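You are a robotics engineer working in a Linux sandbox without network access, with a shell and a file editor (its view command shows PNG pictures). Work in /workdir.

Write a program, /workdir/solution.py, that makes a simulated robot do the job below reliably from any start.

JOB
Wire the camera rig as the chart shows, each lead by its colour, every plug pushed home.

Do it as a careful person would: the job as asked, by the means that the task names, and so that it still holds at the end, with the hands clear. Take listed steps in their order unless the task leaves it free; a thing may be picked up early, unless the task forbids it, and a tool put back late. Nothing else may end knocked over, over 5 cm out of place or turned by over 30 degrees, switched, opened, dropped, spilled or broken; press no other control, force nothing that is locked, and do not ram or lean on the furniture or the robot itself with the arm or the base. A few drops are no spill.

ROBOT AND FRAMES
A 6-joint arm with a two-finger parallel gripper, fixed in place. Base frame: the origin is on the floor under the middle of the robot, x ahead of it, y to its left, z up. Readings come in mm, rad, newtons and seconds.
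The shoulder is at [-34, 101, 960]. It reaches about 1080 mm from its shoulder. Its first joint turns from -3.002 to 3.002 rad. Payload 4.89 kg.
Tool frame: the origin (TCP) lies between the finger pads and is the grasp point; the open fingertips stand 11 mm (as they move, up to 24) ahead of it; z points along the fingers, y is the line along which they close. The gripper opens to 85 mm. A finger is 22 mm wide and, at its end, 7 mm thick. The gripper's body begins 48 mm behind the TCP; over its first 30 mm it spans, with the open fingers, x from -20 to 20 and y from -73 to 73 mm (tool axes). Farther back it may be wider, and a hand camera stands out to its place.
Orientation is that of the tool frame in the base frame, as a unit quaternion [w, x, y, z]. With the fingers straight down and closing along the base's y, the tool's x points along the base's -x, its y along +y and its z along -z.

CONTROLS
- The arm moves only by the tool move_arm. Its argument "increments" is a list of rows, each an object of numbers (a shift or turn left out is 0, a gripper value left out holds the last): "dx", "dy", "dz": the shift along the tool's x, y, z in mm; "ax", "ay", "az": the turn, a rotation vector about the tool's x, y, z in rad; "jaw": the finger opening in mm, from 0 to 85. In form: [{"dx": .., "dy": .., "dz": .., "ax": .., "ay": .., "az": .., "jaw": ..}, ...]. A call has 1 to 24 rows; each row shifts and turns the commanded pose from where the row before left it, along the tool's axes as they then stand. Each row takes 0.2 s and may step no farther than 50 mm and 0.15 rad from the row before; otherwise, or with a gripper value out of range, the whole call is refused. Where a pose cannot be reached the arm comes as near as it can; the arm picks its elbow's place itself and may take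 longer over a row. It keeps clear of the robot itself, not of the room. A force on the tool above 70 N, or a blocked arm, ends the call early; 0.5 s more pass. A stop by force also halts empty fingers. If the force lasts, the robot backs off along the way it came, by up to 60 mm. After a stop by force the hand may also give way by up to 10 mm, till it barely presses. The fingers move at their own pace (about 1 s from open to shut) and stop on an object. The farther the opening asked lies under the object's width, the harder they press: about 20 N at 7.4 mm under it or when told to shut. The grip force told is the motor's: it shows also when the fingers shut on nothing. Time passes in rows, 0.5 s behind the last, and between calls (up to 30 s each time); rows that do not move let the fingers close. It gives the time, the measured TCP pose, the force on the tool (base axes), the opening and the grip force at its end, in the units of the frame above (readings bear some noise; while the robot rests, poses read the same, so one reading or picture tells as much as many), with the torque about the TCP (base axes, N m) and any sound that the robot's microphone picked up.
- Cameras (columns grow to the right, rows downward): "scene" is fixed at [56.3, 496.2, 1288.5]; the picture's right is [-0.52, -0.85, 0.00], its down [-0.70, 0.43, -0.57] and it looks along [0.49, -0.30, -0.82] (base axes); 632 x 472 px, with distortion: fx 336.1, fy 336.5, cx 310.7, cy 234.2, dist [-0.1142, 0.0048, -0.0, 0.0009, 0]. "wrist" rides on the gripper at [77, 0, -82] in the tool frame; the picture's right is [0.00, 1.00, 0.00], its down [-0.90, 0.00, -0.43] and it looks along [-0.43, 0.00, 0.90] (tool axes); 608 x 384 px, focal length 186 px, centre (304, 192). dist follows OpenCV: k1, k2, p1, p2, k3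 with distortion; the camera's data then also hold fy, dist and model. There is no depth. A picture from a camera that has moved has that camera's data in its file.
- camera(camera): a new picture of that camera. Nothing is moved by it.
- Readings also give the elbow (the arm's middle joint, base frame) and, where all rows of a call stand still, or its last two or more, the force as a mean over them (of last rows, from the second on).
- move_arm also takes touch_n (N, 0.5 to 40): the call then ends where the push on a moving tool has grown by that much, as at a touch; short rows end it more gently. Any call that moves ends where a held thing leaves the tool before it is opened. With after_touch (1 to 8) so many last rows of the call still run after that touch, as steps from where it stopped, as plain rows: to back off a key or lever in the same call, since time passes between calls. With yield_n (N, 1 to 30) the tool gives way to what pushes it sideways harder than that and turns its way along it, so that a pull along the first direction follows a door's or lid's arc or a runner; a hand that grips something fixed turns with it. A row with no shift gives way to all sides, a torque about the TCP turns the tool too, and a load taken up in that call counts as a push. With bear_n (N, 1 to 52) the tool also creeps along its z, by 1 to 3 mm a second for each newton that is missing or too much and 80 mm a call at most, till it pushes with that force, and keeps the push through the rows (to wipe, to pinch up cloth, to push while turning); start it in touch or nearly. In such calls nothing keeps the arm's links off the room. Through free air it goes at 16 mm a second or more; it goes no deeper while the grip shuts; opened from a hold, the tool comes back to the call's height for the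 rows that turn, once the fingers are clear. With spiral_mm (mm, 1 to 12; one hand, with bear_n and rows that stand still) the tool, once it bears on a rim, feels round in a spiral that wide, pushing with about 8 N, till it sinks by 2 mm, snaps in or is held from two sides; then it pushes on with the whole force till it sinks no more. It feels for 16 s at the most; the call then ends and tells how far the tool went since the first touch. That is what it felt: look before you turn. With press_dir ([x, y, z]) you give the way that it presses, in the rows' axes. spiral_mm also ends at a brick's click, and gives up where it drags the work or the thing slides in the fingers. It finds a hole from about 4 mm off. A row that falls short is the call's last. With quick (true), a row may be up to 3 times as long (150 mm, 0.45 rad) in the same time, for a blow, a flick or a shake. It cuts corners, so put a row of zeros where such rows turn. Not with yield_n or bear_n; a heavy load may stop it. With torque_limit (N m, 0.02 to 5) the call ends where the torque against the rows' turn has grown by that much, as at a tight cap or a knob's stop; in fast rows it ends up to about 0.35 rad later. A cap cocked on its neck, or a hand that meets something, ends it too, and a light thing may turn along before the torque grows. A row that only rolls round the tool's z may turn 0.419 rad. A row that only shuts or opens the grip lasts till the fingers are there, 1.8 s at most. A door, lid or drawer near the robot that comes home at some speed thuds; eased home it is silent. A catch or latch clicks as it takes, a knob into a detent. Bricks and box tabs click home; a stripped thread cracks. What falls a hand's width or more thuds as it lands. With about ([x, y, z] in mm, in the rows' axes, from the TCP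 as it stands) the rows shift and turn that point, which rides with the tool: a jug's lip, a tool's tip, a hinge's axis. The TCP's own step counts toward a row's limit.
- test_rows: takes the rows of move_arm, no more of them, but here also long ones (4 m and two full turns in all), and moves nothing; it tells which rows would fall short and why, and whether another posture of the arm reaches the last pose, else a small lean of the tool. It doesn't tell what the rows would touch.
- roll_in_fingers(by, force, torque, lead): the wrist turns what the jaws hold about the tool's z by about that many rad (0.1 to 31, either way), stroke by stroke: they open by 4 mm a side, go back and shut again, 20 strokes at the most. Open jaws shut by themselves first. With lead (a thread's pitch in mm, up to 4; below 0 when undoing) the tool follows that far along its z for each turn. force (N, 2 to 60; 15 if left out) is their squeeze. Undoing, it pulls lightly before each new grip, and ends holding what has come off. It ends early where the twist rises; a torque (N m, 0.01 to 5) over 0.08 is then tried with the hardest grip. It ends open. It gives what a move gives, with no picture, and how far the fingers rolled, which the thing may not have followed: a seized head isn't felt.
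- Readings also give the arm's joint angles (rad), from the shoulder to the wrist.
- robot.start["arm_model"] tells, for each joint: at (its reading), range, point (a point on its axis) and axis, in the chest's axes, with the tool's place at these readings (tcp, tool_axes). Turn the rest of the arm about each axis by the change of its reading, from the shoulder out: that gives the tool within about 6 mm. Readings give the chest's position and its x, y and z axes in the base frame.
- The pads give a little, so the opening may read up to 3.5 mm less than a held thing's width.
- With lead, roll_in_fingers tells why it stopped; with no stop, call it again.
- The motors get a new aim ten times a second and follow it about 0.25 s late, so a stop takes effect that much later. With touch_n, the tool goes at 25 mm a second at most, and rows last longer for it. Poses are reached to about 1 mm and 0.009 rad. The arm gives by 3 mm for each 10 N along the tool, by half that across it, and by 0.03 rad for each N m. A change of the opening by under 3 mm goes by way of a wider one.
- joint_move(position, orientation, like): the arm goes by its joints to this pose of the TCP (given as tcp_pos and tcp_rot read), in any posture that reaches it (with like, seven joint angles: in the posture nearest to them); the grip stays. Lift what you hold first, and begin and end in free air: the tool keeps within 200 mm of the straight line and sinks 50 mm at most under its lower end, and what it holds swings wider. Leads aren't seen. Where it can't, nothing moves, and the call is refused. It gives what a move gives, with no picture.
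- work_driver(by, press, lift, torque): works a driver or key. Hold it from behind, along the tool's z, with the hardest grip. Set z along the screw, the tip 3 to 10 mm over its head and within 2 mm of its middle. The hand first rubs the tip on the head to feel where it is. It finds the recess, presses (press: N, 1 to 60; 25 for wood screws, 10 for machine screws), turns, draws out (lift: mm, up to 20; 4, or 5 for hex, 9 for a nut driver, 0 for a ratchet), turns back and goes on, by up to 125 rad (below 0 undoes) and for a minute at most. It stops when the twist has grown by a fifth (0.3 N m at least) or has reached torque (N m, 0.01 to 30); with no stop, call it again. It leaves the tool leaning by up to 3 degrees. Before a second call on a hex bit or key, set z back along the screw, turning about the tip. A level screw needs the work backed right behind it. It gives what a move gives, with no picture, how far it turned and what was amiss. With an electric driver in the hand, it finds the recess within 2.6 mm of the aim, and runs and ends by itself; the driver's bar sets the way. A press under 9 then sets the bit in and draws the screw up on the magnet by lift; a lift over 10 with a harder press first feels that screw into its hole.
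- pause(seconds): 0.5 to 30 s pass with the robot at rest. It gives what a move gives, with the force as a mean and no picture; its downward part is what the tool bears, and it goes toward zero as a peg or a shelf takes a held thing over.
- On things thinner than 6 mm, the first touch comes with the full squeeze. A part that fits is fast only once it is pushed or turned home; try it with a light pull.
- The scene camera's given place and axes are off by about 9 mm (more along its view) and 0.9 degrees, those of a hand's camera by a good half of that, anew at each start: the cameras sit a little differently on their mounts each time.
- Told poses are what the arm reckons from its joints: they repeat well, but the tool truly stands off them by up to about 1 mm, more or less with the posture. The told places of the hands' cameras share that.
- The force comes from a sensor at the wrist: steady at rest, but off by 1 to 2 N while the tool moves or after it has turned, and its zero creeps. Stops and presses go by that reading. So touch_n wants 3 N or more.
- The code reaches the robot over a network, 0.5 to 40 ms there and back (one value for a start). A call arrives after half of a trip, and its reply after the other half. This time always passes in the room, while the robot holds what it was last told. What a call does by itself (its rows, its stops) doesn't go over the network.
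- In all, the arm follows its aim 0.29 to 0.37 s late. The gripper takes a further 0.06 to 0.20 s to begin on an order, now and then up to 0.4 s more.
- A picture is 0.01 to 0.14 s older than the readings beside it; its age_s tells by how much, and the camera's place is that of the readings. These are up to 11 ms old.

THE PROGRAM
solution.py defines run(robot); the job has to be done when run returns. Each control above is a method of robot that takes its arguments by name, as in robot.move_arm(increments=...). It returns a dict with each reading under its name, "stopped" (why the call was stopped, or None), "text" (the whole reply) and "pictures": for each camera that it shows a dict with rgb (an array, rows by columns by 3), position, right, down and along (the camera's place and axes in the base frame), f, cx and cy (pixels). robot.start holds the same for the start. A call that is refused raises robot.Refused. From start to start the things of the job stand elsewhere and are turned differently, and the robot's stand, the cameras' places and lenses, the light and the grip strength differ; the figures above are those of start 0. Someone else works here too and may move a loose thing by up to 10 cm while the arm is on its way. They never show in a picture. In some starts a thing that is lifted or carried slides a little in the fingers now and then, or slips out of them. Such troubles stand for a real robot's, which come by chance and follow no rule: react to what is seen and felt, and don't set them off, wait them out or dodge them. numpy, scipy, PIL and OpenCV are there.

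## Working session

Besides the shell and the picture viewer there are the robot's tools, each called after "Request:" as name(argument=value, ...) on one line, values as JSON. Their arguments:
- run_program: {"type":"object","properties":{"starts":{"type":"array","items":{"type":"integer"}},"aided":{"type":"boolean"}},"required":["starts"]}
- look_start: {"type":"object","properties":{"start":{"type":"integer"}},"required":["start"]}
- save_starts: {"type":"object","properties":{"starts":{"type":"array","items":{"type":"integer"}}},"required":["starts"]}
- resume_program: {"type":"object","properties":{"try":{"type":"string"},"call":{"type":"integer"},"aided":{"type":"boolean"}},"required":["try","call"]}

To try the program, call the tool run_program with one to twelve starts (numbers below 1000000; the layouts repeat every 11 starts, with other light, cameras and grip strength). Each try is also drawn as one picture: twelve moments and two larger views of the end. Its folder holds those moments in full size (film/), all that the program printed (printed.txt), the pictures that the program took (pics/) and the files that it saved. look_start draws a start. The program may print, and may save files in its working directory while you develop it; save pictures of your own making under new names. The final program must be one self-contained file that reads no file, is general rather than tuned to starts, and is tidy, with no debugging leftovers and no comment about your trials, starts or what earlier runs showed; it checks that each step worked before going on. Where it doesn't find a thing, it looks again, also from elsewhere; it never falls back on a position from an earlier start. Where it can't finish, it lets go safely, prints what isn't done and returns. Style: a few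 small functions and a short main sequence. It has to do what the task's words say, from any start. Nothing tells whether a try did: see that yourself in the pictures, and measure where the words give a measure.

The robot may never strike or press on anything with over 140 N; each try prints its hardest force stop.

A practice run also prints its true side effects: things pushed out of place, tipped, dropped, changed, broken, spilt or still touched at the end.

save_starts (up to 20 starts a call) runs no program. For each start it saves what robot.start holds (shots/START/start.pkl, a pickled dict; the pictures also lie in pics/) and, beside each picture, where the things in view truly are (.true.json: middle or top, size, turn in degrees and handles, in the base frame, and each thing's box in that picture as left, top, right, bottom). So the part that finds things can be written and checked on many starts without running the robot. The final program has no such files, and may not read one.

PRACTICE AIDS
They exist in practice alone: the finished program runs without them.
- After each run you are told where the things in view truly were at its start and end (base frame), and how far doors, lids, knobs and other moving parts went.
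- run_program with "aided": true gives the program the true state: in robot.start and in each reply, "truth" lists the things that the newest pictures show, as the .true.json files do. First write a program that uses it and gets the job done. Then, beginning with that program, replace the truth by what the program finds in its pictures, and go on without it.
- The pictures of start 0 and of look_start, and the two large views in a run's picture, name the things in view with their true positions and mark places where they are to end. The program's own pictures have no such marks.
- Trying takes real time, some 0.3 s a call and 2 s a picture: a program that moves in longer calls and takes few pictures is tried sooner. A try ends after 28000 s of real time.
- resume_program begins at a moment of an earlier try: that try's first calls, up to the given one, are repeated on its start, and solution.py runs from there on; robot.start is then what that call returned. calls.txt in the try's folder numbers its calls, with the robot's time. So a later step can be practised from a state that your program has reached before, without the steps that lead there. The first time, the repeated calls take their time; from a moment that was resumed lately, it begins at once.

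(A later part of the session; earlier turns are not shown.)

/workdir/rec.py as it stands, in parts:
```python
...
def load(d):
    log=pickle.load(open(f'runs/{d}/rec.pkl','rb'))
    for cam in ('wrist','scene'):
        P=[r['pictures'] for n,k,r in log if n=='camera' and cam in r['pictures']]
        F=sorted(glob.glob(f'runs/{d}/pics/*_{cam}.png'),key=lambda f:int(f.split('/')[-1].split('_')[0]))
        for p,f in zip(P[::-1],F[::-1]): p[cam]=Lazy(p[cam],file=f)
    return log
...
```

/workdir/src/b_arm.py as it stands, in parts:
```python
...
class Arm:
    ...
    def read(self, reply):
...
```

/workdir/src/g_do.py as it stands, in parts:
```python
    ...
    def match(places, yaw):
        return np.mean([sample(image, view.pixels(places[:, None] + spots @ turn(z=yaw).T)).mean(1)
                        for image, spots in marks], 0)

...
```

Request:
run_program(starts=[83,84,92,93,94,95,96,97,98,99,90,102], aided=true)

```text
start 83: the program crashed; ended at 4441 s after 1837 calls; force stops 1, the hardest at 19114 N; side effects: none; picture: runs/031_start83/film.png
truly, at the start (base frame, mm): blue lead middle [727.0, -155.0, 743.0]; blue plug middle [626.0, -222.0, 747.0], turned 43.0 degrees; blue plug middle [609.0, -186.0, 747.0], turned -154.0 degrees; green lead middle [593.0, 409.0, 743.0]; green plug middle [485.0, 353.0, 747.0], turned 120.0 degrees; green plug middle [473.0, 391.0, 747.0], turned -180.0 degrees; yellow lead middle [689.0, -281.0, 743.0]; yellow plug middle [585.0, -349.0, 747.0], turned 4.0 degrees; yellow plug middle [569.0, -313.0, 747.0], turned -7.0 degrees; purple lead middle [734.0, 501.0, 743.0]; purple plug middle [613.0, 473.0, 747.0], turned -45.0 degrees; purple plug middle [611.0, 514.0, 747.0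], turned 4.0 degrees; orange lead middle [586.0, 502.0, 743.0]; orange plug middle [480.0, 438.0, 747.0], turned -161.0 degrees; orange plug middle [465.0, 475.0, 747.0], turned -60.0 degrees; red lead middle [589.0, -162.0, 744.0]
truly, at the end (base frame, mm): blue lead middle [606.0, 523.0, 753.0]; blue plug middle [590.0, 410.0, 750.0], turned -74.0 degrees; green lead middle [583.0, 80.0, 815.0]; green plug middle [660.0, 33.0, 818.0], turned -88.0 degrees; green plug middle [519.0, 191.0, 799.0], turned -86.0 degrees; yellow lead middle [618.0, 217.0, 833.0]; yellow plug middle [522.0, 143.0, 796.0], turned 164.0 degrees; yellow plug middle [647.0, 221.0, 816.0], turned -66.0 degrees; purple lead middle [612.0, 167.0, 828.0]; purple plug middle [526.0, 93.0, 796.0], turned -168.0 degrees; purple plug middle [652.0, 151.0, 816.0], turned -99.0 degrees; orange lead middle [624.0, -16.0, 810.0]; orange plug middle [529.0, 43.0, 796.0], turned 158.0 degrees; orange plug middle [664.0, -15.0, 816.0], turned 15.0 degrees; red lead middle [611.0, 15.0, 826.0]; red plug middle [655.0, 103.0, 819.0], turned -112.0 degrees
ap: the plug isn't in the fingers

During handling of the above exception, another exception occurred:

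Traceback (most recent call last):
  File "solution.py", line 166, in guarded
    yield
  File "solution.py", line 1513, in wire_up
    next_step(arm, scene, leads, colour, sighting, setbacks)
    ~~~~~~~~~^^^^^^^^^^^^^^^^^^^^^^^^^^^^^^^^^^^^^^^^^^^^^^^
  File "solution.py", line 1492, in next_step
    return start_over(arm, scene, leads, colour, setbacks)
  File "solution.py", line 1441, in start_over
    return deliver(arm, scene, leads, hold)
  File "solution.py", line 1375, in deliver
    give_back(arm, scene, leads, hold)
    ~~~~~~~~~^^^^^^^^^^^^^^^^^^^^^^^^^
  File "solution.py", line 1230, in give_back
    arm.move(raised(arm.pose, max(0, scene.table + 200 - arm.place[2])))
    ~~~~~~~~^^^^^^^^^^^^^^^^^^^^^^^^^^^^^^^^^^^^^^^^^^^^^^^^^^^^^^^^^^^^
  File "solution.py", line 145, in move
    raise Mishap(self.stop)
<run_path>.Mishap: stopped in row 4: the force on the tool passed its limit at 19114 N (the readings are from after the stop); the commanded pose is now the measured one

During handling of the above exception, another exception occurred:

Traceback (most recent call last):
  File "solution.py", line 1551, in run
    _run(REC)
    ~~~~^^^^^
  File "solution.py", line 1525, in run
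    wire_up(arm, scene)
    ~~~~~~~^^^^^^^^^^^^
  File "solution.py", line 1507, in wire_up
    with arm.guarded():
         ~~~~~~~~~~~^^
  File "solution.py", line 171, in guarded
    self.move(raised(self.pose, 60), step=15, touch_n=15)
    ~~~~~~~~~^^^^^^^^^^^^^^^^^^^^^^^^^^^^^^^^^^^^^^^^^^^^
  File "solution.py", line 141, in move
    self.read(self.robot.move_arm(increments=rows, **options))
              ~~~~~~~~~~~~~~~~~~~^^^^^^^^^^^^^^^^^^^^^^^^^^^^
  File "solution.py", line 1539, in call
    r = getattr(robot, name)(**kw)
Refused: row 1 steps farther than a row can; nothing moved

start 84: the program ran to its end; ended at 1549 s after 808 calls; force stops 0; side effects: none; picture: runs/031_start84/film.png
truly, at the start (base frame, mm): blue lead middle [742.0, -61.0, 744.0]; blue plug middle [643.0, -130.0, 747.0], turned 41.0 degrees; blue plug middle [625.0, -94.0, 747.0], turned -85.0 degrees; green lead middle [833.0, 499.0, 744.0]; green plug middle [712.0, 489.0, 747.0], turned -9.0 degrees; green plug middle [715.0, 529.0, 747.0], turned -93.0 degrees; yellow lead middle [756.0, -211.0, 743.0]; yellow plug middle [633.0, -223.0, 747.0], turned -24.0 degrees; yellow plug middle [635.0, -183.0, 747.0], turned -35.0 degrees; purple lead middle [677.0, 684.0, 743.0]; purple plug middle [570.0, 622.0, 747.0], turned 1.0 degrees; purple plug middle [555.0, 659.0, 747.0], turned -10.0 degrees; orange lead middle [734.0, 487.0, 743.0]; orange plug middle [611.0, 468.0, 747.0], turned -175.0 degrees; orange plug middle [611.0, 508.0, 747.0], turned -98.0 degrees; red lead middle [783.0, -35.0, 745.0]
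truly, at the end (base frame, mm): blue lead middle [710.0, 353.0, 806.0]; blue plug middle [749.0, 333.0, 819.0], turned -90.0 degrees; blue plug middle [620.0, 322.0, 798.0], turned -91.0 degrees; green lead middle [680.0, 157.0, 816.0]; green plug middle [619.0, 273.0, 799.0], turned 89.0 degrees; green plug middle [745.0, 101.0, 819.0], turned 87.0 degrees; yellow lead middle [706.0, 301.0, 826.0]; yellow plug middle [618.0, 222.0, 796.0], turned -175.0 degrees; yellow plug middle [749.0, 288.0, 816.0], turned -24.0 degrees; purple lead middle [706.0, 138.0, 848.0]; purple plug middle [748.0, 218.0, 816.0], turned -48.0 degrees; purple plug middle [617.0, 171.0, 796.0], turned -2.0 degrees; orange lead middle [711.0, 50.0, 810.0]; orange plug middle [616.0, 121.0, 797.0], turned 90.0 degrees; orange plug middle [744.0, 52.0, 816.0], turned 18.0 degrees; red lead middle [702.0, 119.0, 819.0]
All six leads are connected.

start 92: the program ran to its end; ended at 5841 s after 2275 calls; force stops 4, the hardest at 140 N; side effects: rig plate was pushed out of place; picture: runs/031_start92/film.png
truly, at the start (base frame, mm): blue lead middle [744.0, -147.0, 743.0]; blue plug middle [624.0, -134.0, 747.0], turned 167.0 degrees; blue plug middle [635.0, -95.0, 747.0], turned 119.0 degrees; green lead middle [862.0, 459.0, 743.0]; green plug middle [742.0, 423.0, 747.0], turned 175.0 degrees; green plug middle [750.0, 442.0, 747.0], turned -6.0 degrees; yellow lead middle [693.0, -163.0, 746.0]; yellow plug middle [590.0, -227.0, 747.0], turned 28.0 degrees; yellow plug middle [571.0, -192.0, 747.0], turned -6.0 degrees; purple lead middle [695.0, 589.0, 743.0]; purple plug middle [571.0, 566.0, 747.0], turned -111.0 degrees; purple plug middle [575.0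, 606.0, 747.0], turned -99.0 degrees; orange lead middle [763.0, 520.0, 743.0]; orange plug middle [638.0, 517.0, 747.0], turned -96.0 degrees; orange plug middle [645.0, 556.0, 747.0], turned 21.0 degrees; red lead middle [842.0, -89.0, 743.0]
truly, at the end (base frame, mm): blue lead middle [939.0, 552.0, 823.0]; blue plug middle [879.0, 630.0, 798.0], turned 31.0 degrees; blue plug middle [957.0, 524.0, 818.0], turned -152.0 degrees; green lead middle [807.0, 470.0, 821.0]; green plug middle [826.0, 518.0, 760.0], turned -65.0 degrees; green plug middle [751.0, 410.0, 820.0], turned 29.0 degrees; yellow lead middle [908.0, 475.0, 785.0]; yellow plug middle [835.0, 356.0, 749.0], turned 58.0 degrees; yellow plug middle [977.0, 574.0, 764.0], turned -60.0 degrees; purple lead middle [824.0, 520.0, 818.0]; purple plug middle [748.0, 557.0, 798.0], turned 115.0 degrees; purple plug middle [854.0, 467.0, 816.0], turned -112.0 degrees; orange lead middle [635.0, 288.0, 806.0]; orange plug middle [708.0, 386.0, 817.0], turned 14.0 degrees; orange plug middle [553.0, 132.0, 747.0], turned -76.0 degrees; red lead middle [694.0, 547.0, 770.0]
Not done, still to be connected: red, orange, yellow, green, blue, purple

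start 93: the program ran to its end; ended at 1694 s after 853 calls; force stops 0; side effects: none; picture: runs/031_start93/film.png
truly, at the start (base frame, mm): blue lead middle [809.0, -195.0, 743.0]; blue plug middle [688.0, -185.0, 747.0], turned -30.0 degrees; blue plug middle [698.0, -146.0, 747.0], turned -67.0 degrees; green lead middle [821.0, 408.0, 743.0]; green plug middle [699.0, 388.0, 747.0], turned 172.0 degrees; green plug middle [703.0, 429.0, 747.0], turned 3.0 degrees; yellow lead middle [669.0, -239.0, 743.0]; yellow plug middle [562.0, -294.0, 747.0], turned -5.0 degrees; yellow plug middle [545.0, -258.0, 747.0], turned -140.0 degrees; purple lead middle [633.0, 403.0, 743.0]; purple plug middle [508.0, 414.0, 747.0], turned 174.0 degrees; purple plug middle [519.0, 453.0, 747.0], turned -26.0 degrees; orange lead middle [705.0, 558.0, 743.0]; orange plug middle [611.0, 477.0, 747.0], turned 11.0 degrees; orange plug middle [590.0, 511.0, 747.0], turned 0.0 degrees; red lead middle [695.0, -57.0, 743.0]
truly, at the end (base frame, mm): blue lead middle [644.0, 324.0, 819.0]; blue plug middle [548.0, 276.0, 798.0], turned 96.0 degrees; blue plug middle [676.0, 302.0, 818.0], turned -85.0 degrees; green lead middle [676.0, 156.0, 841.0]; green plug middle [694.0, 68.0, 818.0], turned -85.0 degrees; green plug middle [550.0, 226.0, 800.0], turned -86.0 degrees; yellow lead middle [625.0, 268.0, 834.0]; yellow plug middle [555.0, 176.0, 796.0], turned -172.0 degrees; yellow plug middle [679.0, 255.0, 816.0], turned -17.0 degrees; purple lead middle [609.0, 213.0, 814.0]; purple plug middle [559.0, 127.0, 796.0], turned 104.0 degrees; purple plug middle [685.0, 185.0, 816.0], turned 123.0 degrees; orange lead middle [645.0, 85.0, 835.0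]; orange plug middle [563.0, 77.0, 796.0], turned 93.0 degrees; orange plug middle [697.0, 20.0, 816.0], turned 55.0 degrees; red lead middle [682.0, 57.0, 826.0]
All six leads are connected.

start 94: the program ran to its end; ended at 1466 s after 730 calls; force stops 0; side effects: none; picture: runs/031_start94/film.png
truly, at the start (base frame, mm): blue lead middle [727.0, -155.0, 743.0]; blue plug middle [626.0, -222.0, 747.0], turned 43.0 degrees; blue plug middle [609.0, -186.0, 747.0], turned -154.0 degrees; green lead middle [593.0, 409.0, 743.0]; green plug middle [485.0, 353.0, 747.0], turned 120.0 degrees; green plug middle [473.0, 391.0, 747.0], turned -180.0 degrees; yellow lead middle [689.0, -281.0, 743.0]; yellow plug middle [585.0, -349.0, 747.0], turned 4.0 degrees; yellow plug middle [569.0, -313.0, 747.0], turned -7.0 degrees; purple lead middle [734.0, 501.0, 743.0]; purple plug middle [613.0, 473.0, 747.0], turned -45.0 degrees; purple plug middle [611.0, 514.0, 747.0], turned 4.0 degrees; orange lead middle [586.0, 502.0, 743.0]; orange plug middle [480.0, 438.0, 747.0], turned -161.0 degrees; orange plug middle [465.0, 475.0, 747.0], turned -60.0 degrees; red lead middle [589.0, -162.0, 744.0]
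truly, at the end (base frame, mm): blue lead middle [587.0, 286.0, 799.0]; blue plug middle [517.0, 246.0, 800.0], turned 94.0 degrees; blue plug middle [646.0, 269.0, 818.0], turned -87.0 degrees; green lead middle [595.0, 74.0, 848.0]; green plug middle [661.0, 34.0, 818.0], turned 92.0 degrees; green plug middle [521.0, 193.0, 798.0], turned 94.0 degrees; yellow lead middle [643.0, 148.0, 852.0]; yellow plug middle [524.0, 143.0, 796.0], turned 70.0 degrees; yellow plug middle [649.0, 221.0, 816.0], turned 1.0 degrees; purple lead middle [622.0, 163.0, 831.0]; purple plug middle [527.0, 94.0, 796.0], turned -15.0 degrees; purple plug middle [654.0, 151.0, 816.0], turned -16.0 degrees; orange lead middle [612.0, -16.0, 821.0]; orange plug middle [665.0, -15.0, 816.0], turned 27.0 degrees; orange plug middle [530.0, 44.0, 796.0], turned -91.0 degrees; red lead middle [614.0, -1.0, 832.0]
All six leads are connected.

start 95: the program ran to its end; ended at 1211 s after 651 calls; force stops 0; side effects: none; picture: runs/031_start95/film.png
truly, at the start (base frame, mm): blue lead middle [742.0, -61.0, 744.0]; blue plug middle [643.0, -130.0, 747.0], turned 41.0 degrees; blue plug middle [625.0, -94.0, 747.0], turned -85.0 degrees; green lead middle [833.0, 499.0, 744.0]; green plug middle [712.0, 489.0, 747.0], turned -9.0 degrees; green plug middle [715.0, 529.0, 747.0], turned -93.0 degrees; yellow lead middle [756.0, -211.0, 743.0]; yellow plug middle [633.0, -223.0, 747.0], turned -24.0 degrees; yellow plug middle [635.0, -183.0, 747.0], turned -35.0 degrees; purple lead middle [677.0, 684.0, 743.0]; purple plug middle [570.0, 622.0, 747.0], turned 1.0 degrees; purple plug middle [555.0, 659.0, 747.0], turned -10.0 degrees; orange lead middle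 [734.0, 487.0, 743.0]; orange plug middle [611.0, 468.0, 747.0], turned -175.0 degrees; orange plug middle [611.0, 508.0, 747.0], turned -98.0 degrees; red lead middle [783.0, -35.0, 745.0]
truly, at the end (base frame, mm): blue lead middle [710.0, 270.0, 855.0]; blue plug middle [619.0, 321.0, 799.0], turned 88.0 degrees; blue plug middle [749.0, 336.0, 818.0], turned -91.0 degrees; green lead middle [690.0, 200.0, 832.0]; green plug middle [618.0, 271.0, 798.0], turned -91.0 degrees; green plug middle [745.0, 100.0, 818.0], turned 91.0 degrees; yellow lead middle [650.0, 291.0, 824.0]; yellow plug middle [748.0, 288.0, 816.0], turned 113.0 degrees; yellow plug middle [617.0, 221.0, 796.0], turned -94.0 degrees; purple lead middle [700.0, 144.0, 860.0]; purple plug middle [616.0, 171.0, 797.0], turned 179.0 degrees; purple plug middle [747.0, 217.0, 816.0], turned 20.0 degrees; orange lead middle [712.0, 51.0, 808.0]; orange plug middle [615.0, 121.0, 796.0], turned 86.0 degrees; orange plug middle [744.0, 52.0, 816.0], turned 20.0 degrees; red lead middle [668.0, 152.0, 812.0]
All six leads are connected.

start 96: the program ran to its end; ended at 1829 s after 830 calls; force stops 0; side effects: none; picture: runs/031_start96/film.png
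truly, at the start (base frame, mm): blue lead middle [834.0, -294.0, 744.0]; blue plug middle [712.0, -288.0, 747.0], turned -11.0 degrees; blue plug middle [722.0, -251.0, 747.0], turned -87.0 degrees; green lead middle [863.0, 371.0, 744.0]; green plug middle [775.0, 284.0, 747.0], turned 153.0 degrees; green plug middle [755.0, 319.0, 747.0], turned 140.0 degrees; yellow lead middle [751.0, -337.0, 743.0]; yellow plug middle [644.0, -396.0, 747.0], turned 40.0 degrees; yellow plug middle [628.0, -360.0, 747.0], turned -147.0 degrees; purple lead middle [838.0, 429.0, 743.0]; purple plug middle [721.0, 469.0, 747.0], turned -82.0 degrees; purple plug middle [739.0, 505.0, 747.0], turned -135.0 degrees; orange lead middle [739.0, 341.0, 744.0]; orange plug middle [618.0, 328.0, 747.0], turned 27.0 degrees; orange plug middle [620.0, 369.0, 747.0], turned 58.0 degrees; red lead middle [786.0, -170.0, 743.0]
truly, at the end (base frame, mm): blue lead middle [745.0, 121.0, 821.0]; blue plug middle [810.0, 185.0, 818.0], turned -94.0 degrees; blue plug middle [680.0, 174.0, 798.0], turned -90.0 degrees; green lead middle [765.0, 41.0, 838.0]; green plug middle [800.0, -50.0, 818.0], turned 85.0 degrees; green plug middle [677.0, 124.0, 798.0], turned 85.0 degrees; yellow lead middle [742.0, 97.0, 812.0]; yellow plug middle [675.0, 74.0, 797.0], turned -2.0 degrees; yellow plug middle [808.0, 137.0, 816.0], turned 115.0 degrees; purple lead middle [758.0, -10.0, 836.0]; purple plug middle [805.0, 68.0, 816.0], turned -35.0 degrees; purple plug middle [673.0, 24.0, 796.0], turned -1.0 degrees; orange lead middle [727.0, -110.0, 804.0]; orange plug middle [670.0, -25.0, 796.0], turned 82.0 degrees; orange plug middle [797.0, -98.0, 816.0], turned -112.0 degrees; red lead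 middle [694.0, 19.0, 819.0]
All six leads are connected.

start 97: the program ran to its end; ended at 1441 s after 751 calls; force stops 0; side effects: none; picture: runs/031_start97/film.png
truly, at the start (base frame, mm): blue lead middle [673.0, -245.0, 743.0]; blue plug middle [559.0, -267.0, 747.0], turned -82.0 degrees; blue plug middle [550.0, -228.0, 747.0], turned 177.0 degrees; green lead middle [768.0, 303.0, 743.0]; green plug middle [649.0, 277.0, 747.0], turned 72.0 degrees; green plug middle [647.0, 317.0, 747.0], turned 14.0 degrees; yellow lead middle [869.0, -331.0, 743.0]; yellow plug middle [755.0, -379.0, 747.0], turned -7.0 degrees; yellow plug middle [745.0, -340.0, 747.0], turned -18.0 degrees; purple lead middle [752.0, 578.0, 743.0]; purple plug middle [659.0, 496.0, 747.0], turned -12.0 degrees; purple plug middle [637.0, 530.0, 747.0], turned -28.0 degrees; orange lead middle [673.0, 358.0, 743.0]; orange plug middle [550.0, 343.0, 747.0], turned -22.0 degrees; orange plug middle [551.0, 383.0, 747.0], turned -33.0 degrees; red lead middle [852.0, -203.0, 743.0]
truly, at the end (base frame, mm): blue lead middle [713.0, 204.0, 827.0]; blue plug middle [617.0, 198.0, 798.0], turned 89.0 degrees; blue plug middle [748.0, 207.0, 818.0], turned -92.0 degrees; green lead middle [718.0, 93.0, 852.0]; green plug middle [615.0, 147.0, 798.0], turned 88.0 degrees; green plug middle [736.0, -28.0, 818.0], turned 89.0 degrees; yellow lead middle [690.0, 85.0, 830.0]; yellow plug middle [613.0, 97.0, 796.0], turned 176.0 degrees; yellow plug middle [746.0, 159.0, 816.0], turned -6.0 degrees; purple lead middle [682.0, 43.0, 809.0]; purple plug middle [610.0, 47.0, 796.0], turned 26.0 degrees; purple plug middle [742.0, 90.0, 816.0], turned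 118.0 degrees; orange lead middle [701.0, -75.0, 813.0]; orange plug middle [607.0, -3.0, 796.0], turned 88.0 degrees; orange plug middle [734.0, -76.0, 816.0], turned 21.0 degrees; red lead middle [724.0, -38.0, 831.0]
All six leads are connected.

start 98: the program ran to its end; ended at 1586 s after 837 calls; force stops 0; side effects: none; picture: runs/031_start98/film.png
truly, at the start (base frame, mm): blue lead middle [879.0, -330.0, 743.0]; blue plug middle [768.0, -280.0, 747.0], turned -26.0 degrees; blue plug middle [790.0, -246.0, 747.0], turned -87.0 degrees; green lead middle [907.0, 294.0, 743.0]; green plug middle [784.0, 282.0, 747.0], turned 163.0 degrees; green plug middle [792.0, 321.0, 747.0], turned 108.0 degrees; yellow lead middle [826.0, -443.0, 743.0]; yellow plug middle [708.0, -406.0, 747.0], turned -47.0 degrees; yellow plug middle [725.0, -370.0, 747.0], turned -57.0 degrees; purple lead middle [829.0, 443.0, 743.0]; purple plug middle [705.0, 445.0, 747.0], turned -30.0 degrees; purple plug middle [712.0, 484.0, 747.0], turned -41.0 degrees; orange lead middle [805.0, 344.0, 743.0]; orange plug middle [680.0, 331.0, 747.0], turned -132.0 degrees; orange plug middle [697.0, 368.0, 747.0], turned 1.0 degrees; red lead middle [769.0, -189.0, 743.0]
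truly, at the end (base frame, mm): blue lead middle [835.0, 199.0, 813.0]; blue plug middle [854.0, 200.0, 819.0], turned -94.0 degrees; blue plug middle [724.0, 193.0, 799.0], turned -92.0 degrees; green lead middle [780.0, 12.0, 832.0]; green plug middle [841.0, -34.0, 818.0], turned 86.0 degrees; green plug middle [721.0, 140.0, 799.0], turned 87.0 degrees; yellow lead middle [808.0, 172.0, 814.0]; yellow plug middle [852.0, 153.0, 816.0], turned 9.0 degrees; yellow plug middle [718.0, 92.0, 797.0], turned -89.0 degrees; purple lead middle [780.0, 118.0, 810.0]; purple plug middle [847.0, 83.0, 817.0], turned 105.0 degrees; purple plug middle [715.0, 42.0, 796.0], turned -69.0 degrees; orange lead middle [824.0, 7.0, 859.0]; orange plug middle [712.0, -8.0, 796.0], turned -3.0 degrees; orange plug middle [838.0, -82.0, 816.0], turned 19.0 degrees; red lead middle [827.0, -55.0, 827.0]
All six leads are connected.

start 99: the program ran to its end; ended at 1236 s after 652 calls; force stops 0; side effects: none; picture: runs/031_start99/film.png
truly, at the start (base frame, mm): blue lead middle [677.0, -18.0, 743.0]; blue plug middle [573.0, -80.0, 747.0], turned 41.0 degrees; blue plug middle [558.0, -43.0, 747.0], turned -49.0 degrees; green lead middle [798.0, 539.0, 744.0]; green plug middle [682.0, 498.0, 747.0], turned 114.0 degrees; green plug middle [676.0, 547.0, 747.0], turned 7.0 degrees; yellow lead middle [730.0, -175.0, 743.0]; yellow plug middle [606.0, -173.0, 747.0], turned -30.0 degrees; yellow plug middle [613.0, -134.0, 747.0], turned -41.0 degrees; purple lead middle [627.0, 602.0, 743.0]; purple plug middle [507.0, 572.0, 747.0], turned 26.0 degrees; purple plug middle [504.0, 611.0, 747.0], turned -20.0 degrees; orange lead middle [682.0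, 544.0, 743.0]; orange plug middle [578.0, 482.0, 747.0], turned 15.0 degrees; orange plug middle [558.0, 517.0, 747.0], turned -124.0 degrees; red lead middle [755.0, 32.0, 767.0]
truly, at the end (base frame, mm): blue lead middle [644.0, 415.0, 816.0]; blue plug middle [550.0, 386.0, 798.0], turned 86.0 degrees; blue plug middle [681.0, 389.0, 819.0], turned -96.0 degrees; green lead middle [645.0, 277.0, 848.0]; green plug middle [545.0, 336.0, 799.0], turned 83.0 degrees; green plug middle [658.0, 155.0, 818.0], turned 85.0 degrees; yellow lead middle [621.0, 362.0, 826.0]; yellow plug middle [540.0, 286.0, 796.0], turned 178.0 degrees; yellow plug middle [676.0, 342.0, 816.0], turned -4.0 degrees; purple lead middle [575.0, 315.0, 826.0]; purple plug middle [669.0, 272.0, 816.0], turned 107.0 degrees; purple plug middle [535.0, 236.0, 796.0], turned 21.0 degrees; orange lead middle [618.0, 109.0, 820.0]; orange plug middle [653.0, 107.0, 816.0], turned 16.0 degrees; orange plug middle [530.0, 187.0, 796.0], turned -96.0 degrees; red lead middle [652.0, 142.0, 819.0]
All six leads are connected.

start 90: the program ran to its end; ended at 1516 s after 734 calls; force stops 0; side effects: none; picture: runs/031_start90/film.png
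truly, at the start (base frame, mm): blue lead middle [834.0, -260.0, 743.0]; blue plug middle [715.0, -285.0, 747.0], turned 10.0 degrees; blue plug middle [713.0, -245.0, 747.0], turned -50.0 degrees; green lead middle [742.0, 310.0, 743.0]; green plug middle [623.0, 286.0, 747.0], turned 101.0 degrees; green plug middle [621.0, 326.0, 747.0], turned 174.0 degrees; yellow lead middle [696.0, -427.0, 743.0]; yellow plug middle [576.0, -395.0, 747.0], turned -44.0 degrees; yellow plug middle [592.0, -358.0, 747.0], turned -55.0 degrees; purple lead middle [698.0, 427.0, 743.0]; purple plug middle [580.0, 466.0, 747.0], turned -46.0 degrees; purple plug middle [599.0, 502.0, 747.0], turned 170.0 degrees; orange lead middle [777.0, 452.0, 745.0]; orange plug middle [691.0, 362.0, 747.0], turned 34.0 degrees; orange plug middle [666.0, 395.0, 747.0], turned 38.0 degrees; red lead middle [851.0, -183.0, 743.0]
truly, at the end (base frame, mm): blue plug middle [756.0, 203.0, 818.0], turned -94.0 degrees; green lead middle [670.0, 28.0, 807.0]; green plug middle [621.0, 145.0, 798.0], turned 84.0 degrees; green plug middle [738.0, -34.0, 818.0], turned -96.0 degrees; yellow lead middle [686.0, 177.0, 816.0]; yellow plug middle [617.0, 96.0, 796.0], turned 89.0 degrees; yellow plug middle [752.0, 155.0, 819.0], turned 68.0 degrees; purple lead middle [707.0, 112.0, 828.0]; purple plug middle [613.0, 46.0, 797.0], turned -177.0 degrees; purple plug middle [747.0, 85.0, 816.0], turned -48.0 degrees; orange lead middle [700.0, 6.0, 844.0]; orange plug middle [734.0, -80.0, 816.0], turned 25.0 degrees; orange plug middle [610.0, -4.0, 796.0], turned 178.0 degrees; red lead middle [676.0, -21.0, 818.0]; red plug middle [743.0, 38.0, 818.0], turned -118.0 degrees; red plug middle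 [606.0, -54.0, 798.0], turned -95.0 degrees
All six leads are connected.

start 102: the program ran to its end; ended at 2538 s after 1211 calls; force stops 0; side effects: none; picture: runs/031_start102/film.png
truly, at the start (base frame, mm): blue lead middle [737.0, -197.0, 743.0]; blue plug middle [632.0, -257.0, 747.0], turned 70.0 degrees; blue plug middle [618.0, -220.0, 747.0], turned -71.0 degrees; green lead middle [700.0, 293.0, 743.0]; green plug middle [605.0, 217.0, 747.0], turned -93.0 degrees; green plug middle [602.0, 257.0, 747.0], turned -154.0 degrees; yellow lead middle [764.0, -341.0, 743.0]; yellow plug middle [644.0, -374.0, 747.0], turned -14.0 degrees; yellow plug middle [640.0, -334.0, 747.0], turned -25.0 degrees; purple lead middle [875.0, 438.0, 743.0]; purple plug middle [762.0, 488.0, 747.0], turned -53.0 degrees; purple plug middle [784.0, 522.0, 747.0], turned -64.0 degrees; orange lead middle [795.0, 312.0, 743.0]; orange plug middle [675.0, 339.0, 747.0], turned -22.0 degrees; orange plug middle [691.0, 376.0, 747.0], turned -19.0 degrees; red lead middle [730.0, -128.0, 743.0]
truly, at the end (base frame, mm): blue lead middle [683.0, 77.0, 843.0]; blue plug middle [702.0, 169.0, 819.0], turned -67.0 degrees; blue plug middle [590.0, 99.0, 799.0], turned -66.0 degrees; green lead middle [740.0, 44.0, 845.0]; green plug middle [610.0, 55.0, 799.0], turned -66.0 degrees; green plug middle [798.0, -45.0, 818.0], turned 112.0 degrees; yellow lead middle [674.0, 121.0, 815.0]; yellow plug middle [720.0, 126.0, 816.0], turned 32.0 degrees; yellow plug middle [631.0, 10.0, 796.0], turned -81.0 degrees; purple lead middle [705.0, 75.0, 795.0]; purple plug middle [749.0, 63.0, 816.0], turned 29.0 degrees; purple plug middle [718.0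, -12.0, 759.0], turned -57.0 degrees; orange lead middle [794.0, -96.0, 808.0]; orange plug middle [672.0, -81.0, 796.0], turned 93.0 degrees; orange plug middle [818.0, -88.0, 816.0], turned 45.0 degrees; red lead middle [693.0, -23.0, 824.0]
Not done, still to be connected: purple
```

```bash
cd /workdir; cat > st3.py <<'E'
# staged pushes: socket, the stage forces with depth, snap, foot after letting go
import re,sys,pickle,numpy as np,collections
COL={0:'blue',6:'blue',2:'yellow',7:'yellow',3:'purple',8:'purple',5:'red',9:'red',1:'green',10:'green',4:'orange',11:'orange'}
C=collections.Counter()
for d in sys.argv[1:]:
    log=pickle.load(open(f'runs/{d}/rec.pkl','rb')); t=open(f'runs/{d}/log.txt').read()
    calls=iter([i for i,(n,k,r) in enumerate(log) if 'spiral_mm' in k]); cur=[]; out=[]
    for l in t.split('\n'):
        if m:=re.match(r'   force (\d+) depth (\S+) (.*)',l): cur.append((int(m[1]),float(m[2]),'snap' in m[3],next(calls)))
        elif m:=re.match(r'   in (\d+) ',l):
            s=int(m[1]); c=COL[s]; L=14 if c in('yellow','purple','orange') else 9; home=(770 if L==14 else 775)+(20 if s>5 else 0); i=cur[-1][3]; p=log[i][2]['tcp_pos']
            def foot(j):
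                T=[x for x in log[min(j,len(log)-1)][2].get('truth') or [] if x['name']==c+' plug' and np.hypot(x['centre'][0]-p[0],x['centre'][1]-p[1])<45]
                return '%d'%(T[0]['foot_top_z'][0]-home) if T else '?'
            F,dep,snap,_=cur[-1]; f0,f1=foot(i),foot(i+3)
            if i<900: C[(c if L==9 else 'sync',F if snap else 'none')]+=1
            out.append(f"{s}:{F}" if snap and dep>L-.2 and f1 in '01?' else f"[{s}@{i} {'S' if snap else '-'}{F} d{'/'.join('%.1f'%(x[1]-L) for x in cur)} f{f0}/{f1}]"); cur=[]
    print(d,' '.join(out)[:900])
print(sorted(C.items(),key=str))
E
python3 st3.py $(ls runs | grep ^031_)
```

```text
031_start102 9:11 5:11 8:14 [3@230 -22 d-3.9/-2.0/-1.0/0.3 f2/2] [3@249 -22 d-3.5/-1.7/0.2/0.7 f3/3] [3@268 -22 d-3.0/-0.7/-1.7/-0.8 f2/3] [3@287 -22 d-2.4/-0.5/2.4/3.7 f3/4] [3@348 -22 d-9.9/-6.6/-5.8/-1.7 f6/8] [8@385 S11 d-0.4 f1/1] 8:11 [7@514 S11 d-1.0 f1/1] [7@531 S14 d-2.2/-0.2 f1/1] 2:14 10:14 1:11 6:11 [0@759 S14 d-1.5/-1.0 f1/1] [0@775 S11 d-0.6 f1/1] 0:14 11:14 4:14
031_start83 [9@60 S11 d-0.5 f?/?] [9@76 S11 d-0.3 f?/?] 5:11 10:11 [1@200 S11 d-0.6 f1/1] 1:11 [8@264 S11 d-0.3 f1/1] [8@283 -22 d-2.1/0.5/1.4/4.2 f1/2] 8:14 3:11 11:11 4:14 [7@474 -22 d-2.7/-1.7/-1.0/0.0 f2/3] [7@493 -22 d-2.4/-2.0/1.1/4.5 f2/2] [7@512 -22 d-3.1/0.7/0.9/0.8 f3/3] [7@531 -22 d-0.6/1.8/3.0/3.3 f2/1] [7@583 -22 d-3.1/-2.1/-1.7/0.0 f2/3] [7@602 -22 d-3.3/-1.8/1.0/4.0 f2/4] [7@621 -22 d-6.2/-6.3/-7.3/-7.3 f8/8] [7@640 -22 d-1.1/-1.1/-0.1/0.2 f3/3] 6:14 [0@775 S11 d-0.7 f1/1] 0:11 [7@834 -22 d-3.1/-1.7/0.3/2.1 f2/3] [7@854 -22 d-3.2/-0.8/0.0/2.6 f2/3] [7@873 -22 d-3.0/0.6/1.3/2.2 f3/3] [7@894 -22 d7.4/8.3/7.1/7.8 f4/4] 6:11 [0@1019 -11 d-8.5 f9/74] 0:11 [6@1068 S11 d-0.3 f1/1] 6:11 [0@1224 -22 d-3.2/0.5/1.9/6.0 f3/5] [0@1243 -22 d0.1/0.2/0.8/1.3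 f5/?] [7@1288 -22 d-3.1/-1.1/-1.8/-1.9 f2/2] [7@1307 -22 d-2.5/-1.6/-1.3/-0.3 f3/3] [7@1327 -22 d-4.2/-2.6/-0.1/0.1 f1/2] [7@1346 -22 d-3.0/-1.8
031_start84 9:11 5:11 [10@161 S14 d-2.5/-0.5 f1/1] [10@177 S11 d-0.8 f1/1] 10:14 [1@233 S11 d-0.6 f1/1] 1:11 11:14 4:11 8:11 3:14 [7@500 S11 d-0.2 f1/1] 2:11 6:14 [0@761 S11 d-0.7 f1/1] [0@777 S11 d-0.5 f1/1] 0:11
031_start90 9:11 5:11 [10@146 S11 d-0.7 f1/1] 10:11 1:14 11:14 4:11 [8@342 S14 d-3.5/-1.4 f1/1] 8:14 [3@408 S11 d-1.1 f1/1] 3:14 [7@470 -22 d-3.6/-1.6/-1.3/0.9 f2/3] [7@489 -22 d-2.9/-0.2/2.8/6.1 f2/3] [7@508 -22 d-2.8/0.0/-0.7/0.3 f3/3] [7@527 -22 d-6.5/-7.1/-7.9/-19.5 f21/116] [7@575 S22 d-3.6/-0.5/0.7/1.9 f1/2] 2:14 6:11 [0@703 S11 d-0.9 f1/1] [0@719 S11 d-0.3 f1/1]
031_start92 [9@68 S11 d-0.8 f?/?] 9:11 [5@129 S11 d-0.2 f?/?] [10@188 S11 d-0.2 f1/1] 10:11 1:14 11:11 [4@348 S14 d-1.6/-1.0 f1/1] 4:17 8:14 3:14 [7@506 -22 d-3.2/-1.5/-0.5/0.3 f2/3] [7@525 -22 d-1.3/-1.1/-0.1/0.7 f2/2] [7@544 -22 d-2.9/-1.0/0.5/1.8 f3/4] [7@563 -22 d-3.3/-1.7/0.3/-0.5 f7/7] [7@623 -22 d-3.4/-1.7/-0.9/0.2 f2/3] [7@642 -22 d-2.4/-1.1/0.6/2.6 f3/4] [7@661 -22 d-2.8/1.7/2.8/3.0 f3/3] [7@719 -22 d-6.5/-5.7/-3.8/-3.1 f2/3] [7@736 S11 d-0.8 f1/1] [7@756 -22 d-3.3/-2.4/-1.7/-1.2 f2/3] [7@775 -22 d-2.2/-0.9/-0.2/0.3 f1/2] [6@851 S11 d-0.2 f1/1] [6@867 S11 d-1.3 f1/1] 6:11 0:11 [7@1006 -22 d-3.8/-3.4/-2.7/-2.6 f3/4] 7:14 [2@1075 -22 d-3.3/-1.9/-1.6/0.0 f2/3] [2@1094 -22 d-2.7/-1.6/0.1/2.7 f2/3] [2@1114 -22 d-1.3/1.5/1.5/2.2 f2/3] [2@1133 -22 d-1.7/0.4/1.1/1.1 f3/3] [2@1182 -22 d-0.8/0.5/1.5/2.4 f1/2] [2@1201 -22 d-2.7/-1.0/0.6/1.7 f2/3] [2@1221 -22 d-3.8/-2.5/-1.1/-1.3 f4/5] [2@1240 -22 d-2.
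031_start93 [8@61 S14 d-2.0/-0.8 f1/1] [8@77 S11 d-1.6 f1/1] 8:11 3:11 9:11 5:11 [10@259 S11 d-0.9 f1/1] [10@275 S11 d-0.8 f1/1] [10@291 S11 d-0.8 f1/1] 10:11 1:11 11:14 4:14 7:11 [2@534 S11 d-0.9 f1/1] 2:14 10:17 6:14 [0@721 S11 d-1.3 f1/1] 0:11 10:11 1:14
031_start94 9:11 5:11 8:11 8:14 3:14 7:11 2:17 6:11 0:11 10:11 1:11 11:14 [4@698 S14 d-2.0/-0.5 f1/1] 4:14
031_start95 9:11 [5@98 S11 d-1.1 f?/?] 5:11 10:11 1:14 11:11 4:11 [7@349 S14 d-1.5/-0.6 f1/1] 7:11 2:14 8:14 [3@519 S14 d-3.6/-0.7 f1/1] 3:11 6:11 0:11
031_start96 9:11 [5@100 S11 d-0.3 f?/?] 5:11 11:11 4:14 [10@259 -22 d-6.3/-2.7/-0.5/7.8 f4/5] 8:14 [3@397 S11 d-1.0 f1/1] 3:11 10:11 1:11 [6@556 S11 d-0.7 f1/1] 6:11 0:11 7:22 [2@703 -22 d-4.1/0.0/2.2/3.8 f2/2] [2@722 -22 d-2.3/0.2/1.0/2.4 f2/3] [2@741 -22 d-1.1/0.7/1.3/0.3 f3/4] [2@760 -22 d-6.1/-5.0/-4.9/-4.2 f4/5] 2:17
031_start97 8:11 [3@119 -22 d-2.0/-1.4/0.1/0.0 f2/3] 3:14 7:11 2:14 6:14 [6@334 S11 d-0.8 f1/1] 6:11 0:14 9:11 5:11 10:14 [1@638 S11 d-0.9 f1/1] 1:14 11:14 4:11
031_start98 8:11 3:17 7:14 [2@217 S11 d-0.4 f1/1] [2@233 S11 d-0.4 f1/1] 6:14 6:11 0:11 9:11 5:11 10:11 1:14 11:14 4:14
031_start99 8:14 3:11 [7@141 S11 d-0.6 f1/1] [7@157 S11 d-0.6 f1/1] [7@173 S11 d-0.5 f1/1] 2:14 [6@270 S11 d-0.3 f1/1] 6:14 0:11 9:11 5:11 10:14 1:11 11:14 4:11
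[(('blue', 11), 28), (('blue', 14), 9), (('green', 'none'), 1), (('green', 11), 25), (('green', 14), 11), (('green', 17), 1), (('red', 11), 28), (('sync', 'none'), 37), (('sync', 11), 39), (('sync', 14), 40), (('sync', 17), 4), (('sync', 22), 2)]
```

```bash
cd /workdir; sed -i "s/elif re.match(r'(\[a-z\]-?\\\\d+ ?)\*\$',l) or l.startswith(('land','blade'))/elif re.match(r'([a-z]-?\\\\d+ ?)*\$',l) or l.startswith(('land','blade','force'))/" lg.py; grep -c "'force'" lg.py; python3 lg.py 031_start83::19 031_start92::20 031_start102 | cut -c1-300
```

```text
1
== 031_start83
36 n0 re(470,-133,747,150,1,1) L1.05 t1.0/1.2 in9y-2.0OK8.5 |[65] HEARD pop t-0.5/-0.6 in9y-2.0OK8.7
92 n1 re(569,-161,748,-123,2,18) >542,-164,-123,L0.92 T t1.8/1.8 in5y-0.4OK9.8
137 n2 gr(485,354,746,-162,2,6) L1.05 t0.5/0.8 in10y-1.6OK9.4
178 n3 gr(563,-210,747,-118,3,9) L0.8 t1.2/1.1 in1y0.0OK8.4 |[205] HEARD pop t-0.6/-0.7 in1y0.0OK10.0
232 n4 pu(612,514,748,-176,2,-3) c0.00/0.05 >530,556,-176,L0.8 T t0.3/0.3 in8y-0.8OK13.7 |[269] HEARD pop t-1.5/-1.6 in8y-0.8FAIL d18.2 s2.6 t-2.4/-2.4 T in8y-2.0OK16.1
317 n5 pu(637,368,748,120,1,17) >662,412,120,L0.8 T t0.5/0.0 in3y-0.4OK14.8
363 n6 or(467,477,747,-158,1,2) L1.05 t0.9/0.9 in11y0.4OK14.4
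405 n7 or(560,-191,747,-136,2,6) L0.8 sq? t0.9/0.9 in4y1.6OK14.8
445 n8 ye(571,-312,747,-155,2,6) L1.05 sq? t0.7/0.6 in7y-0.4FAIL d14.0 s1.1 sq? t-3.4/-3.4 in7y-0.4FAIL d18.5 s3.0 sq? t-2.7/-2.7 in7y-0.8FAIL d14.8 s0.1 sq? t-3.8/-3.8 in7y-0.8FAIL d17.3 s0.2 T
555 n8 ye(567,416,747,80,1,-5) L0.8 sq? t0.6/0.5 in7y-0.4FAIL d14.0 s1.4 sq? t-3.0/-3.0 |[602] STOP stopped in row 3: the arm was blocked (forearm on something in7y-0.8FAIL d18.0 s2.7 sq? t-3.4/-3.4 |[618] STOP stopped in row 3: the arm was blocked (forearm on something |[619] STOP stopped in row 3:
664 n8 ye(636,495,747,40,2,-4) >R638,496,-11,L1.05 a(-0,2) |no grip [-0.7 0.4 0.7 0. 0. ] 14.0
689 n8 bl(610,-186,746,-155,2,9) >578,-176,-155,L0.8 T t0.3/0.1 in6y-1.6OK9.7
740 n9 bl(605,493,749,120,11,1) c0.22/0.18 >566,520,120,L0.92 |slide 8 T a(-15,1) t0.2/0.2 in0y-1.6OK8.3 |[780] HEARD pop t-0.5/-0.6 in0y-1.6OK9.0
807 n10 ye(571,405,747,-140,1,9) L0.92 sq? t0.9/0.7 in7y2.0FAIL d16.1 s1.9 sq? t-3.0/-2.9 in7y0.4FAIL d16.6 s2.9 sq? t-3.4/-3.5 in7y0.4FAIL d16.2 s0.9 sq? t10.9/9.1 T |[888] HEARD pop in7y-1.6FAIL d21.8 s0.5 T |not standing blue 6
918 n9 bl(699,341,752,-65,-53,37)f0.00
933 n9 |start over blue |[936] HEARD pop t-0.2/-0.1 in6y-1.6OK9.0
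969 n9 bl(666,432,758,-178,1,10) c0.11/0.11 >626,424,-178,L0.8 |slide 24 a(3,3) T T |[989] HEARD pop |[993] HEARD thud
997 n9 bl(518,-331,746,-144,3,9) L1.05 t1.3/1.1 in0y0.0FAIL d0.5 s-0.1 t0.9/0.8 in0y-1.6OK9.6 |not standing blue 6
1048 n9 |start over blue |[1051] HEARD pop t0.1/-0.0 in6y-1.6OK8.7 |[1073] HEARD pop t-0.6/-0.6 in6y-1.6OK9.2
== 031_start92
36 n0 re(722,-67,747,179,0,-1) >725,-48,162,L0.8 a(2,0) t0.8/1.1 in9y2.0OK8.2 |[73] HEARD pop t-0.4/-0.5 in9y2.0OK9.2
100 n1 re(699,467,747,89,1,-5) >665,456,89,L0.8 a(3,0) t1.9/2.0 in5y0.4OK8.8
145 n2 |pair 1.19 -> 0.29 gr(748,442,747,-157,1,5) c0.24/0.23 >689,468,152,L0.8 |slide -32 a(7,0) a(-6,1) t1.1/1.0 in10y1.6OK8.8 |[193] HEARD pop t-0.6/-0.8 in10y1.6OK9.3
220 n3 gr(659,-161,750,-121,8,16) c0.08/0.06 >773,-84,-104,L0.8 |slide 16 a(-6,-0) a(-4,-1) a(2,-2) t0.9/0.8 in1y-1.6OK9.7
272 n4 or(639,517,747,176,0,-1) >593,504,176,L0.8 a(-8,0) t-0.3/-0.3 in11y0.4OK14.0
325 n5 or(689,-232,747,-112,0,2) L0.92 t0.8/1.0 in4y0.0OK13.0 |[353] HEARD pop t-0.8/-0.5 in4y0.0OK14.0
382 n6 pu(576,606,747,175,0,-1) >593,624,140,L1.05 sq? t0.6/0.7 in8y-0.8OK14.6
431 n7 pu(703,477,750,119,21,-3) >665,504,119,L0.92 T sq? t0.6/0.8 in3y0.0OK14.6
477 n8 ye(579,-180,747,-145,0,-1) L1.05 t1.0/0.9 in7y-0.4FAIL d14.3 s0.6 sq? t-3.0/-3.2 in7y-0.4FAIL d14.7 s0.6 sq? t-2.8/-2.9 in7y-0.4FAIL d15.8 s1.2 sq? t-4.7/-4.3 |[563] STOP stopped in row 3: the arm was blocked (forearm on something SHORT in7y-0.8FAIL d13.5 s-0.6 SHORT
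587 n8 ye(675,479,747,72,0,-3) >665,480,54,L0.8 sq? t1.8/1.6 in7y-0.4FAIL d14.2 s1.3 sq? t-3.5/-3.6 SHORT in7y-0.8FAIL d16.6 s1.9 sq? t-3.9/-3.8 in7y-1.2FAIL d17.0 s-0.0 |[666] STOP stopped in row 3: the held thing left the tool; the command |mishap stopped in row 3: the held thing left the tool; th
680 n8 ye(597,512,750,139,0,-27) >593,516,139,L1.05 T a(10,0) a(2,1) sq? t0.3/0.5 in7y-0.4FAIL d10.9 s0.8 sq? t0.1/0.3 in7y2.0OK13.2 |[741] HEARD pop sq? t-0.4/-0.5 in7y-0.4FAIL d12.8 s0.6 sq? t-1.9/-2.0 in7y-0.4FAIL d14.3 s0.4 T
799 n8 |pair 2.43 -> 1.42 ye(700,511,748,-43,-2,-2) c0.10/0.08 >677,540,-44,L1.05 |slide -16 |no grip [-0.1 0.1 0.3 0. 0. ] 19.6
824 n8 |pair 1.23 -> 0.20 bl(634,-95,748,163,-2,6) L1.05 t3.8/1.0 in6y-1.6OK8.8 |[856] HEARD pop t-0.6/-0.5 in6y-1.6OK7.7 |[872] HEARD pop t0.1/-0.2 in6y-1.6OK9.3
899 n9 bl(699,540,748,116,9,-6) c0.19/0.10 >701,600,116,L0.8 |slide 8 T a(-16,1) t1.1/1.2 in0y-1.6OK9.5
950 n10 |pair 2.24 -> 1.06 ye(697,506,749,138,-2,13) c0.01/0.02 L0.8 |no grip [-0.3 0.1 -0.1 -0. -0. ] 24.8 >665,540,138,L0.92 T a(8,1) a(7,1) sq? t-0.9/-1.0 in7y2.0FAIL d11.4 s0.3 sq? t-1.4/-1.5 in7y2.0OK14.3
1039 n11 ye(602,527,748,-174,0,11) >593,456,-174,L0.8 T a(-9,-0) sq? t0.2/0.3 in2y0.0FAIL d14.0 s1.6 sq? t-3.3/-3.1 in2y0.4FAIL d16.7 s2.4 sq? t-2.7/-2.9 T in2y0.4FAIL d16.2 s0.8 sq? t-3.2/-3.2 SHORT SHORT in2y0.4FAIL d15.1 s-0.0 T
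1157 n11 ye(713,500,747,128,0,-2) L0.92 sq? t1.3/4.4 in2y0.0FAIL d16.4 s0.8 sq? t-1.9/-2.1 in2y0.4FAIL d15.7 s1.1 sq? t-2.8/-2.8 T in2y0.4FAIL d12.7 s-0.3 sq? t-3.5/-3.5 in2y0.4FAIL d15.1 s1.5 T
1264 n11 ye(741,535,750,155,4,17) >737,540,121,L0.8 T sq? t0.7/2.6 in2y0.0FAIL d17.1 s1.8 sq? t-2.2/-2.3 in2y0.4FAIL d14.5 s0.6 sq? t-3.4/-3.2 T in2y0.4FAIL d15.1 s0.4 sq? t-3.6/-3.5 in2y0.4FAIL d14.4 s-0.0 T
1380 n11 ye(630,546,750,151,4,-16) >617,552,151,L0.92 T a(-11,0) a(-8,0) a(-3,0) |no grip [-0. -0.4 -0.1 0. 0. ] 25.2 SHORT SHORT SHORT SHORT SHORT
1424 n11 ye(637,537,750,156,4,-17) >701,576,121,L0.92 T a(-11,1) a(-10,1) a(-6,1) |no grip [-0.1 -0.5 -0.2 -0. 0. ] 24.8
== 031_start102
50 n0 re(605,-127,747,-154,1,-1) >704,-274,-154,L0.92 t1.1/1.1 in9y-2.0OK10.1
97 n1 re(760,-200,747,-62,2,3) c0.06/0.06 >872,-226,-62,L0.8 |slide 8 T a(-2,-1) sq? t3.2/3.1 in5y0.0OK10.3
143 n2 pu(762,488,746,146,2,-6) >752,470,129,L0.92 T a(6,1) SHORT SHORT SHORT SHORT t0.6/0.3 in8y-0.4OK14.8
198 n3 pu(823,358,748,112,3,-6) c0.00/0.02 >800,398,113,L0.92 T a(2,1) sq? t0.7/0.6 in3y0.0FAIL d14.3 s1.2 sq? t-3.3/-3.3 in3y0.0FAIL d14.7 s0.8 sq? t-1.0/-3.8 in3y0.0FAIL d13.2 s0.6 sq? t-2.6/-2.6 in3y0.0FAIL d17.7 s1.4 T
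311 n3 pu(857,-176,756,-102,30,3) >704,-154,-171,L0.8 T a(-14,-0) sq? t-2.5/-2.2 in3y0.0FAIL d12.3 s4.1 |mishap the plug isn't in the fingers
366 n3 |start over purple |[369] HEARD pop t0.1/0.2 in8y-0.4OK13.6 |[390] HEARD pop sq? t-0.9/-0.9 in8y-0.4OK14.7
417 n3 pu(821,362,747,57,1,-1) c0.03/0.04 >848,386,57,L0.8 a(-15,1) |[442] STOP stopped in row 7: the held thing left the tool; the command |mishap stopped in row 7: the held thing left the tool; the commande |rig moved [638.1 -11.6 783.8] 0.4130581888795721
456 n3 |start over purple |mishap the plug isn't in the fingers
472 n3 pu(675,46,734,3,-57,24)f0.00
489 n3 ye(646,-373,747,-174,0,-1) L0.92 t1.0/1.0 in7y0.0OK13.0 |[519] HEARD pop t-0.5/-0.6 in7y0.0OK13.8
547 n4 ye(769,384,747,86,1,-6) L0.8 sq? t1.4/1.2 in2y-0.4OK15.6
586 n5 gr(601,258,747,-176,1,-4) L0.8 sq? t0.3/0.4 in10y1.6OK9.5
630 n6 gr(858,-200,749,-126,3,-20) >836,-262,-109,L0.8 T a(-9,-1) a(-12,-2) a(-3,-1) t1.7/1.6 in1y-1.6OK9.3
684 n7 bl(626,-258,746,-172,1,-0) L1.05 sq? t1.1/0.9 in6y-1.6OK9.2
729 n8 bl(672,411,751,120,13,-22) >668,458,120,L1.05 T t0.9/0.8 in0y0.0OK8.0 |[764] HEARD pop t0.1/-0.0 in0y0.0OK8.4 |[780] HEARD pop sq? t-0.6/-0.9 in0y0.0OK9.7
808 n9 |start over purple |mishap the plug isn't in the fingers
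824 n9 pu(714,-11,758,20,-1,11)f0.73 |shift None
839 n9 |pair 1.06 -> 0.22 or(692,376,748,155,-2,2) L0.92 t0.3/0.4 in11y0.4OK14.5
882 n10 or(836,-301,746,-101,1,7) >788,-310,-101,L0.8 T a(6,-1) sq? t1.3/1.5 in4y-0.4OK14.7
928 n11 pu(797,238,702,32,84,20)f0.00
944 n11 |start over purple |mishap the plug isn't in the fingers
960 n11 |start over purple |mishap the plug isn't in the fingers
976 n11 pu(715,-12,759,-165,-16,-5)f0.86 |shift None
991 n11 |start over purple |mishap the plug isn't in the fingers
1007 n11 pu(714,-10,760,-169,-18,-20)f0.58
1022 n11 pu(800,236,701,12,71,-0)f0.00
1038 n11 |start over purple |mishap the plug isn't in the fingers
1054 n11 |start over purple |mishap the plug isn't in the fingers
1070 n11 |start over purple |mishap the plug isn't in the fingers
1086 n11 pu(715,-12,759,-165,-7,-5)f0.79 |shift None
1101 n11 |start over purple |mishap the plug isn't in the fingers
1117 n11 |start over purple |mishap the plug isn't in the fingers
1133 n11 |start over purple |mishap the plug isn't in the fingers
1149 n11 pu(799,237,724,74,12,19)f0.00
1165 n11 |start over purple |mishap the plug isn't in the fingers
1181 n11 pu(716,-11,758,19,18,8)f0.09
1196 n11 |start over purple |mishap the plug isn't in the fingers
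1212 n11 |Not done, still to be connected: purple
```

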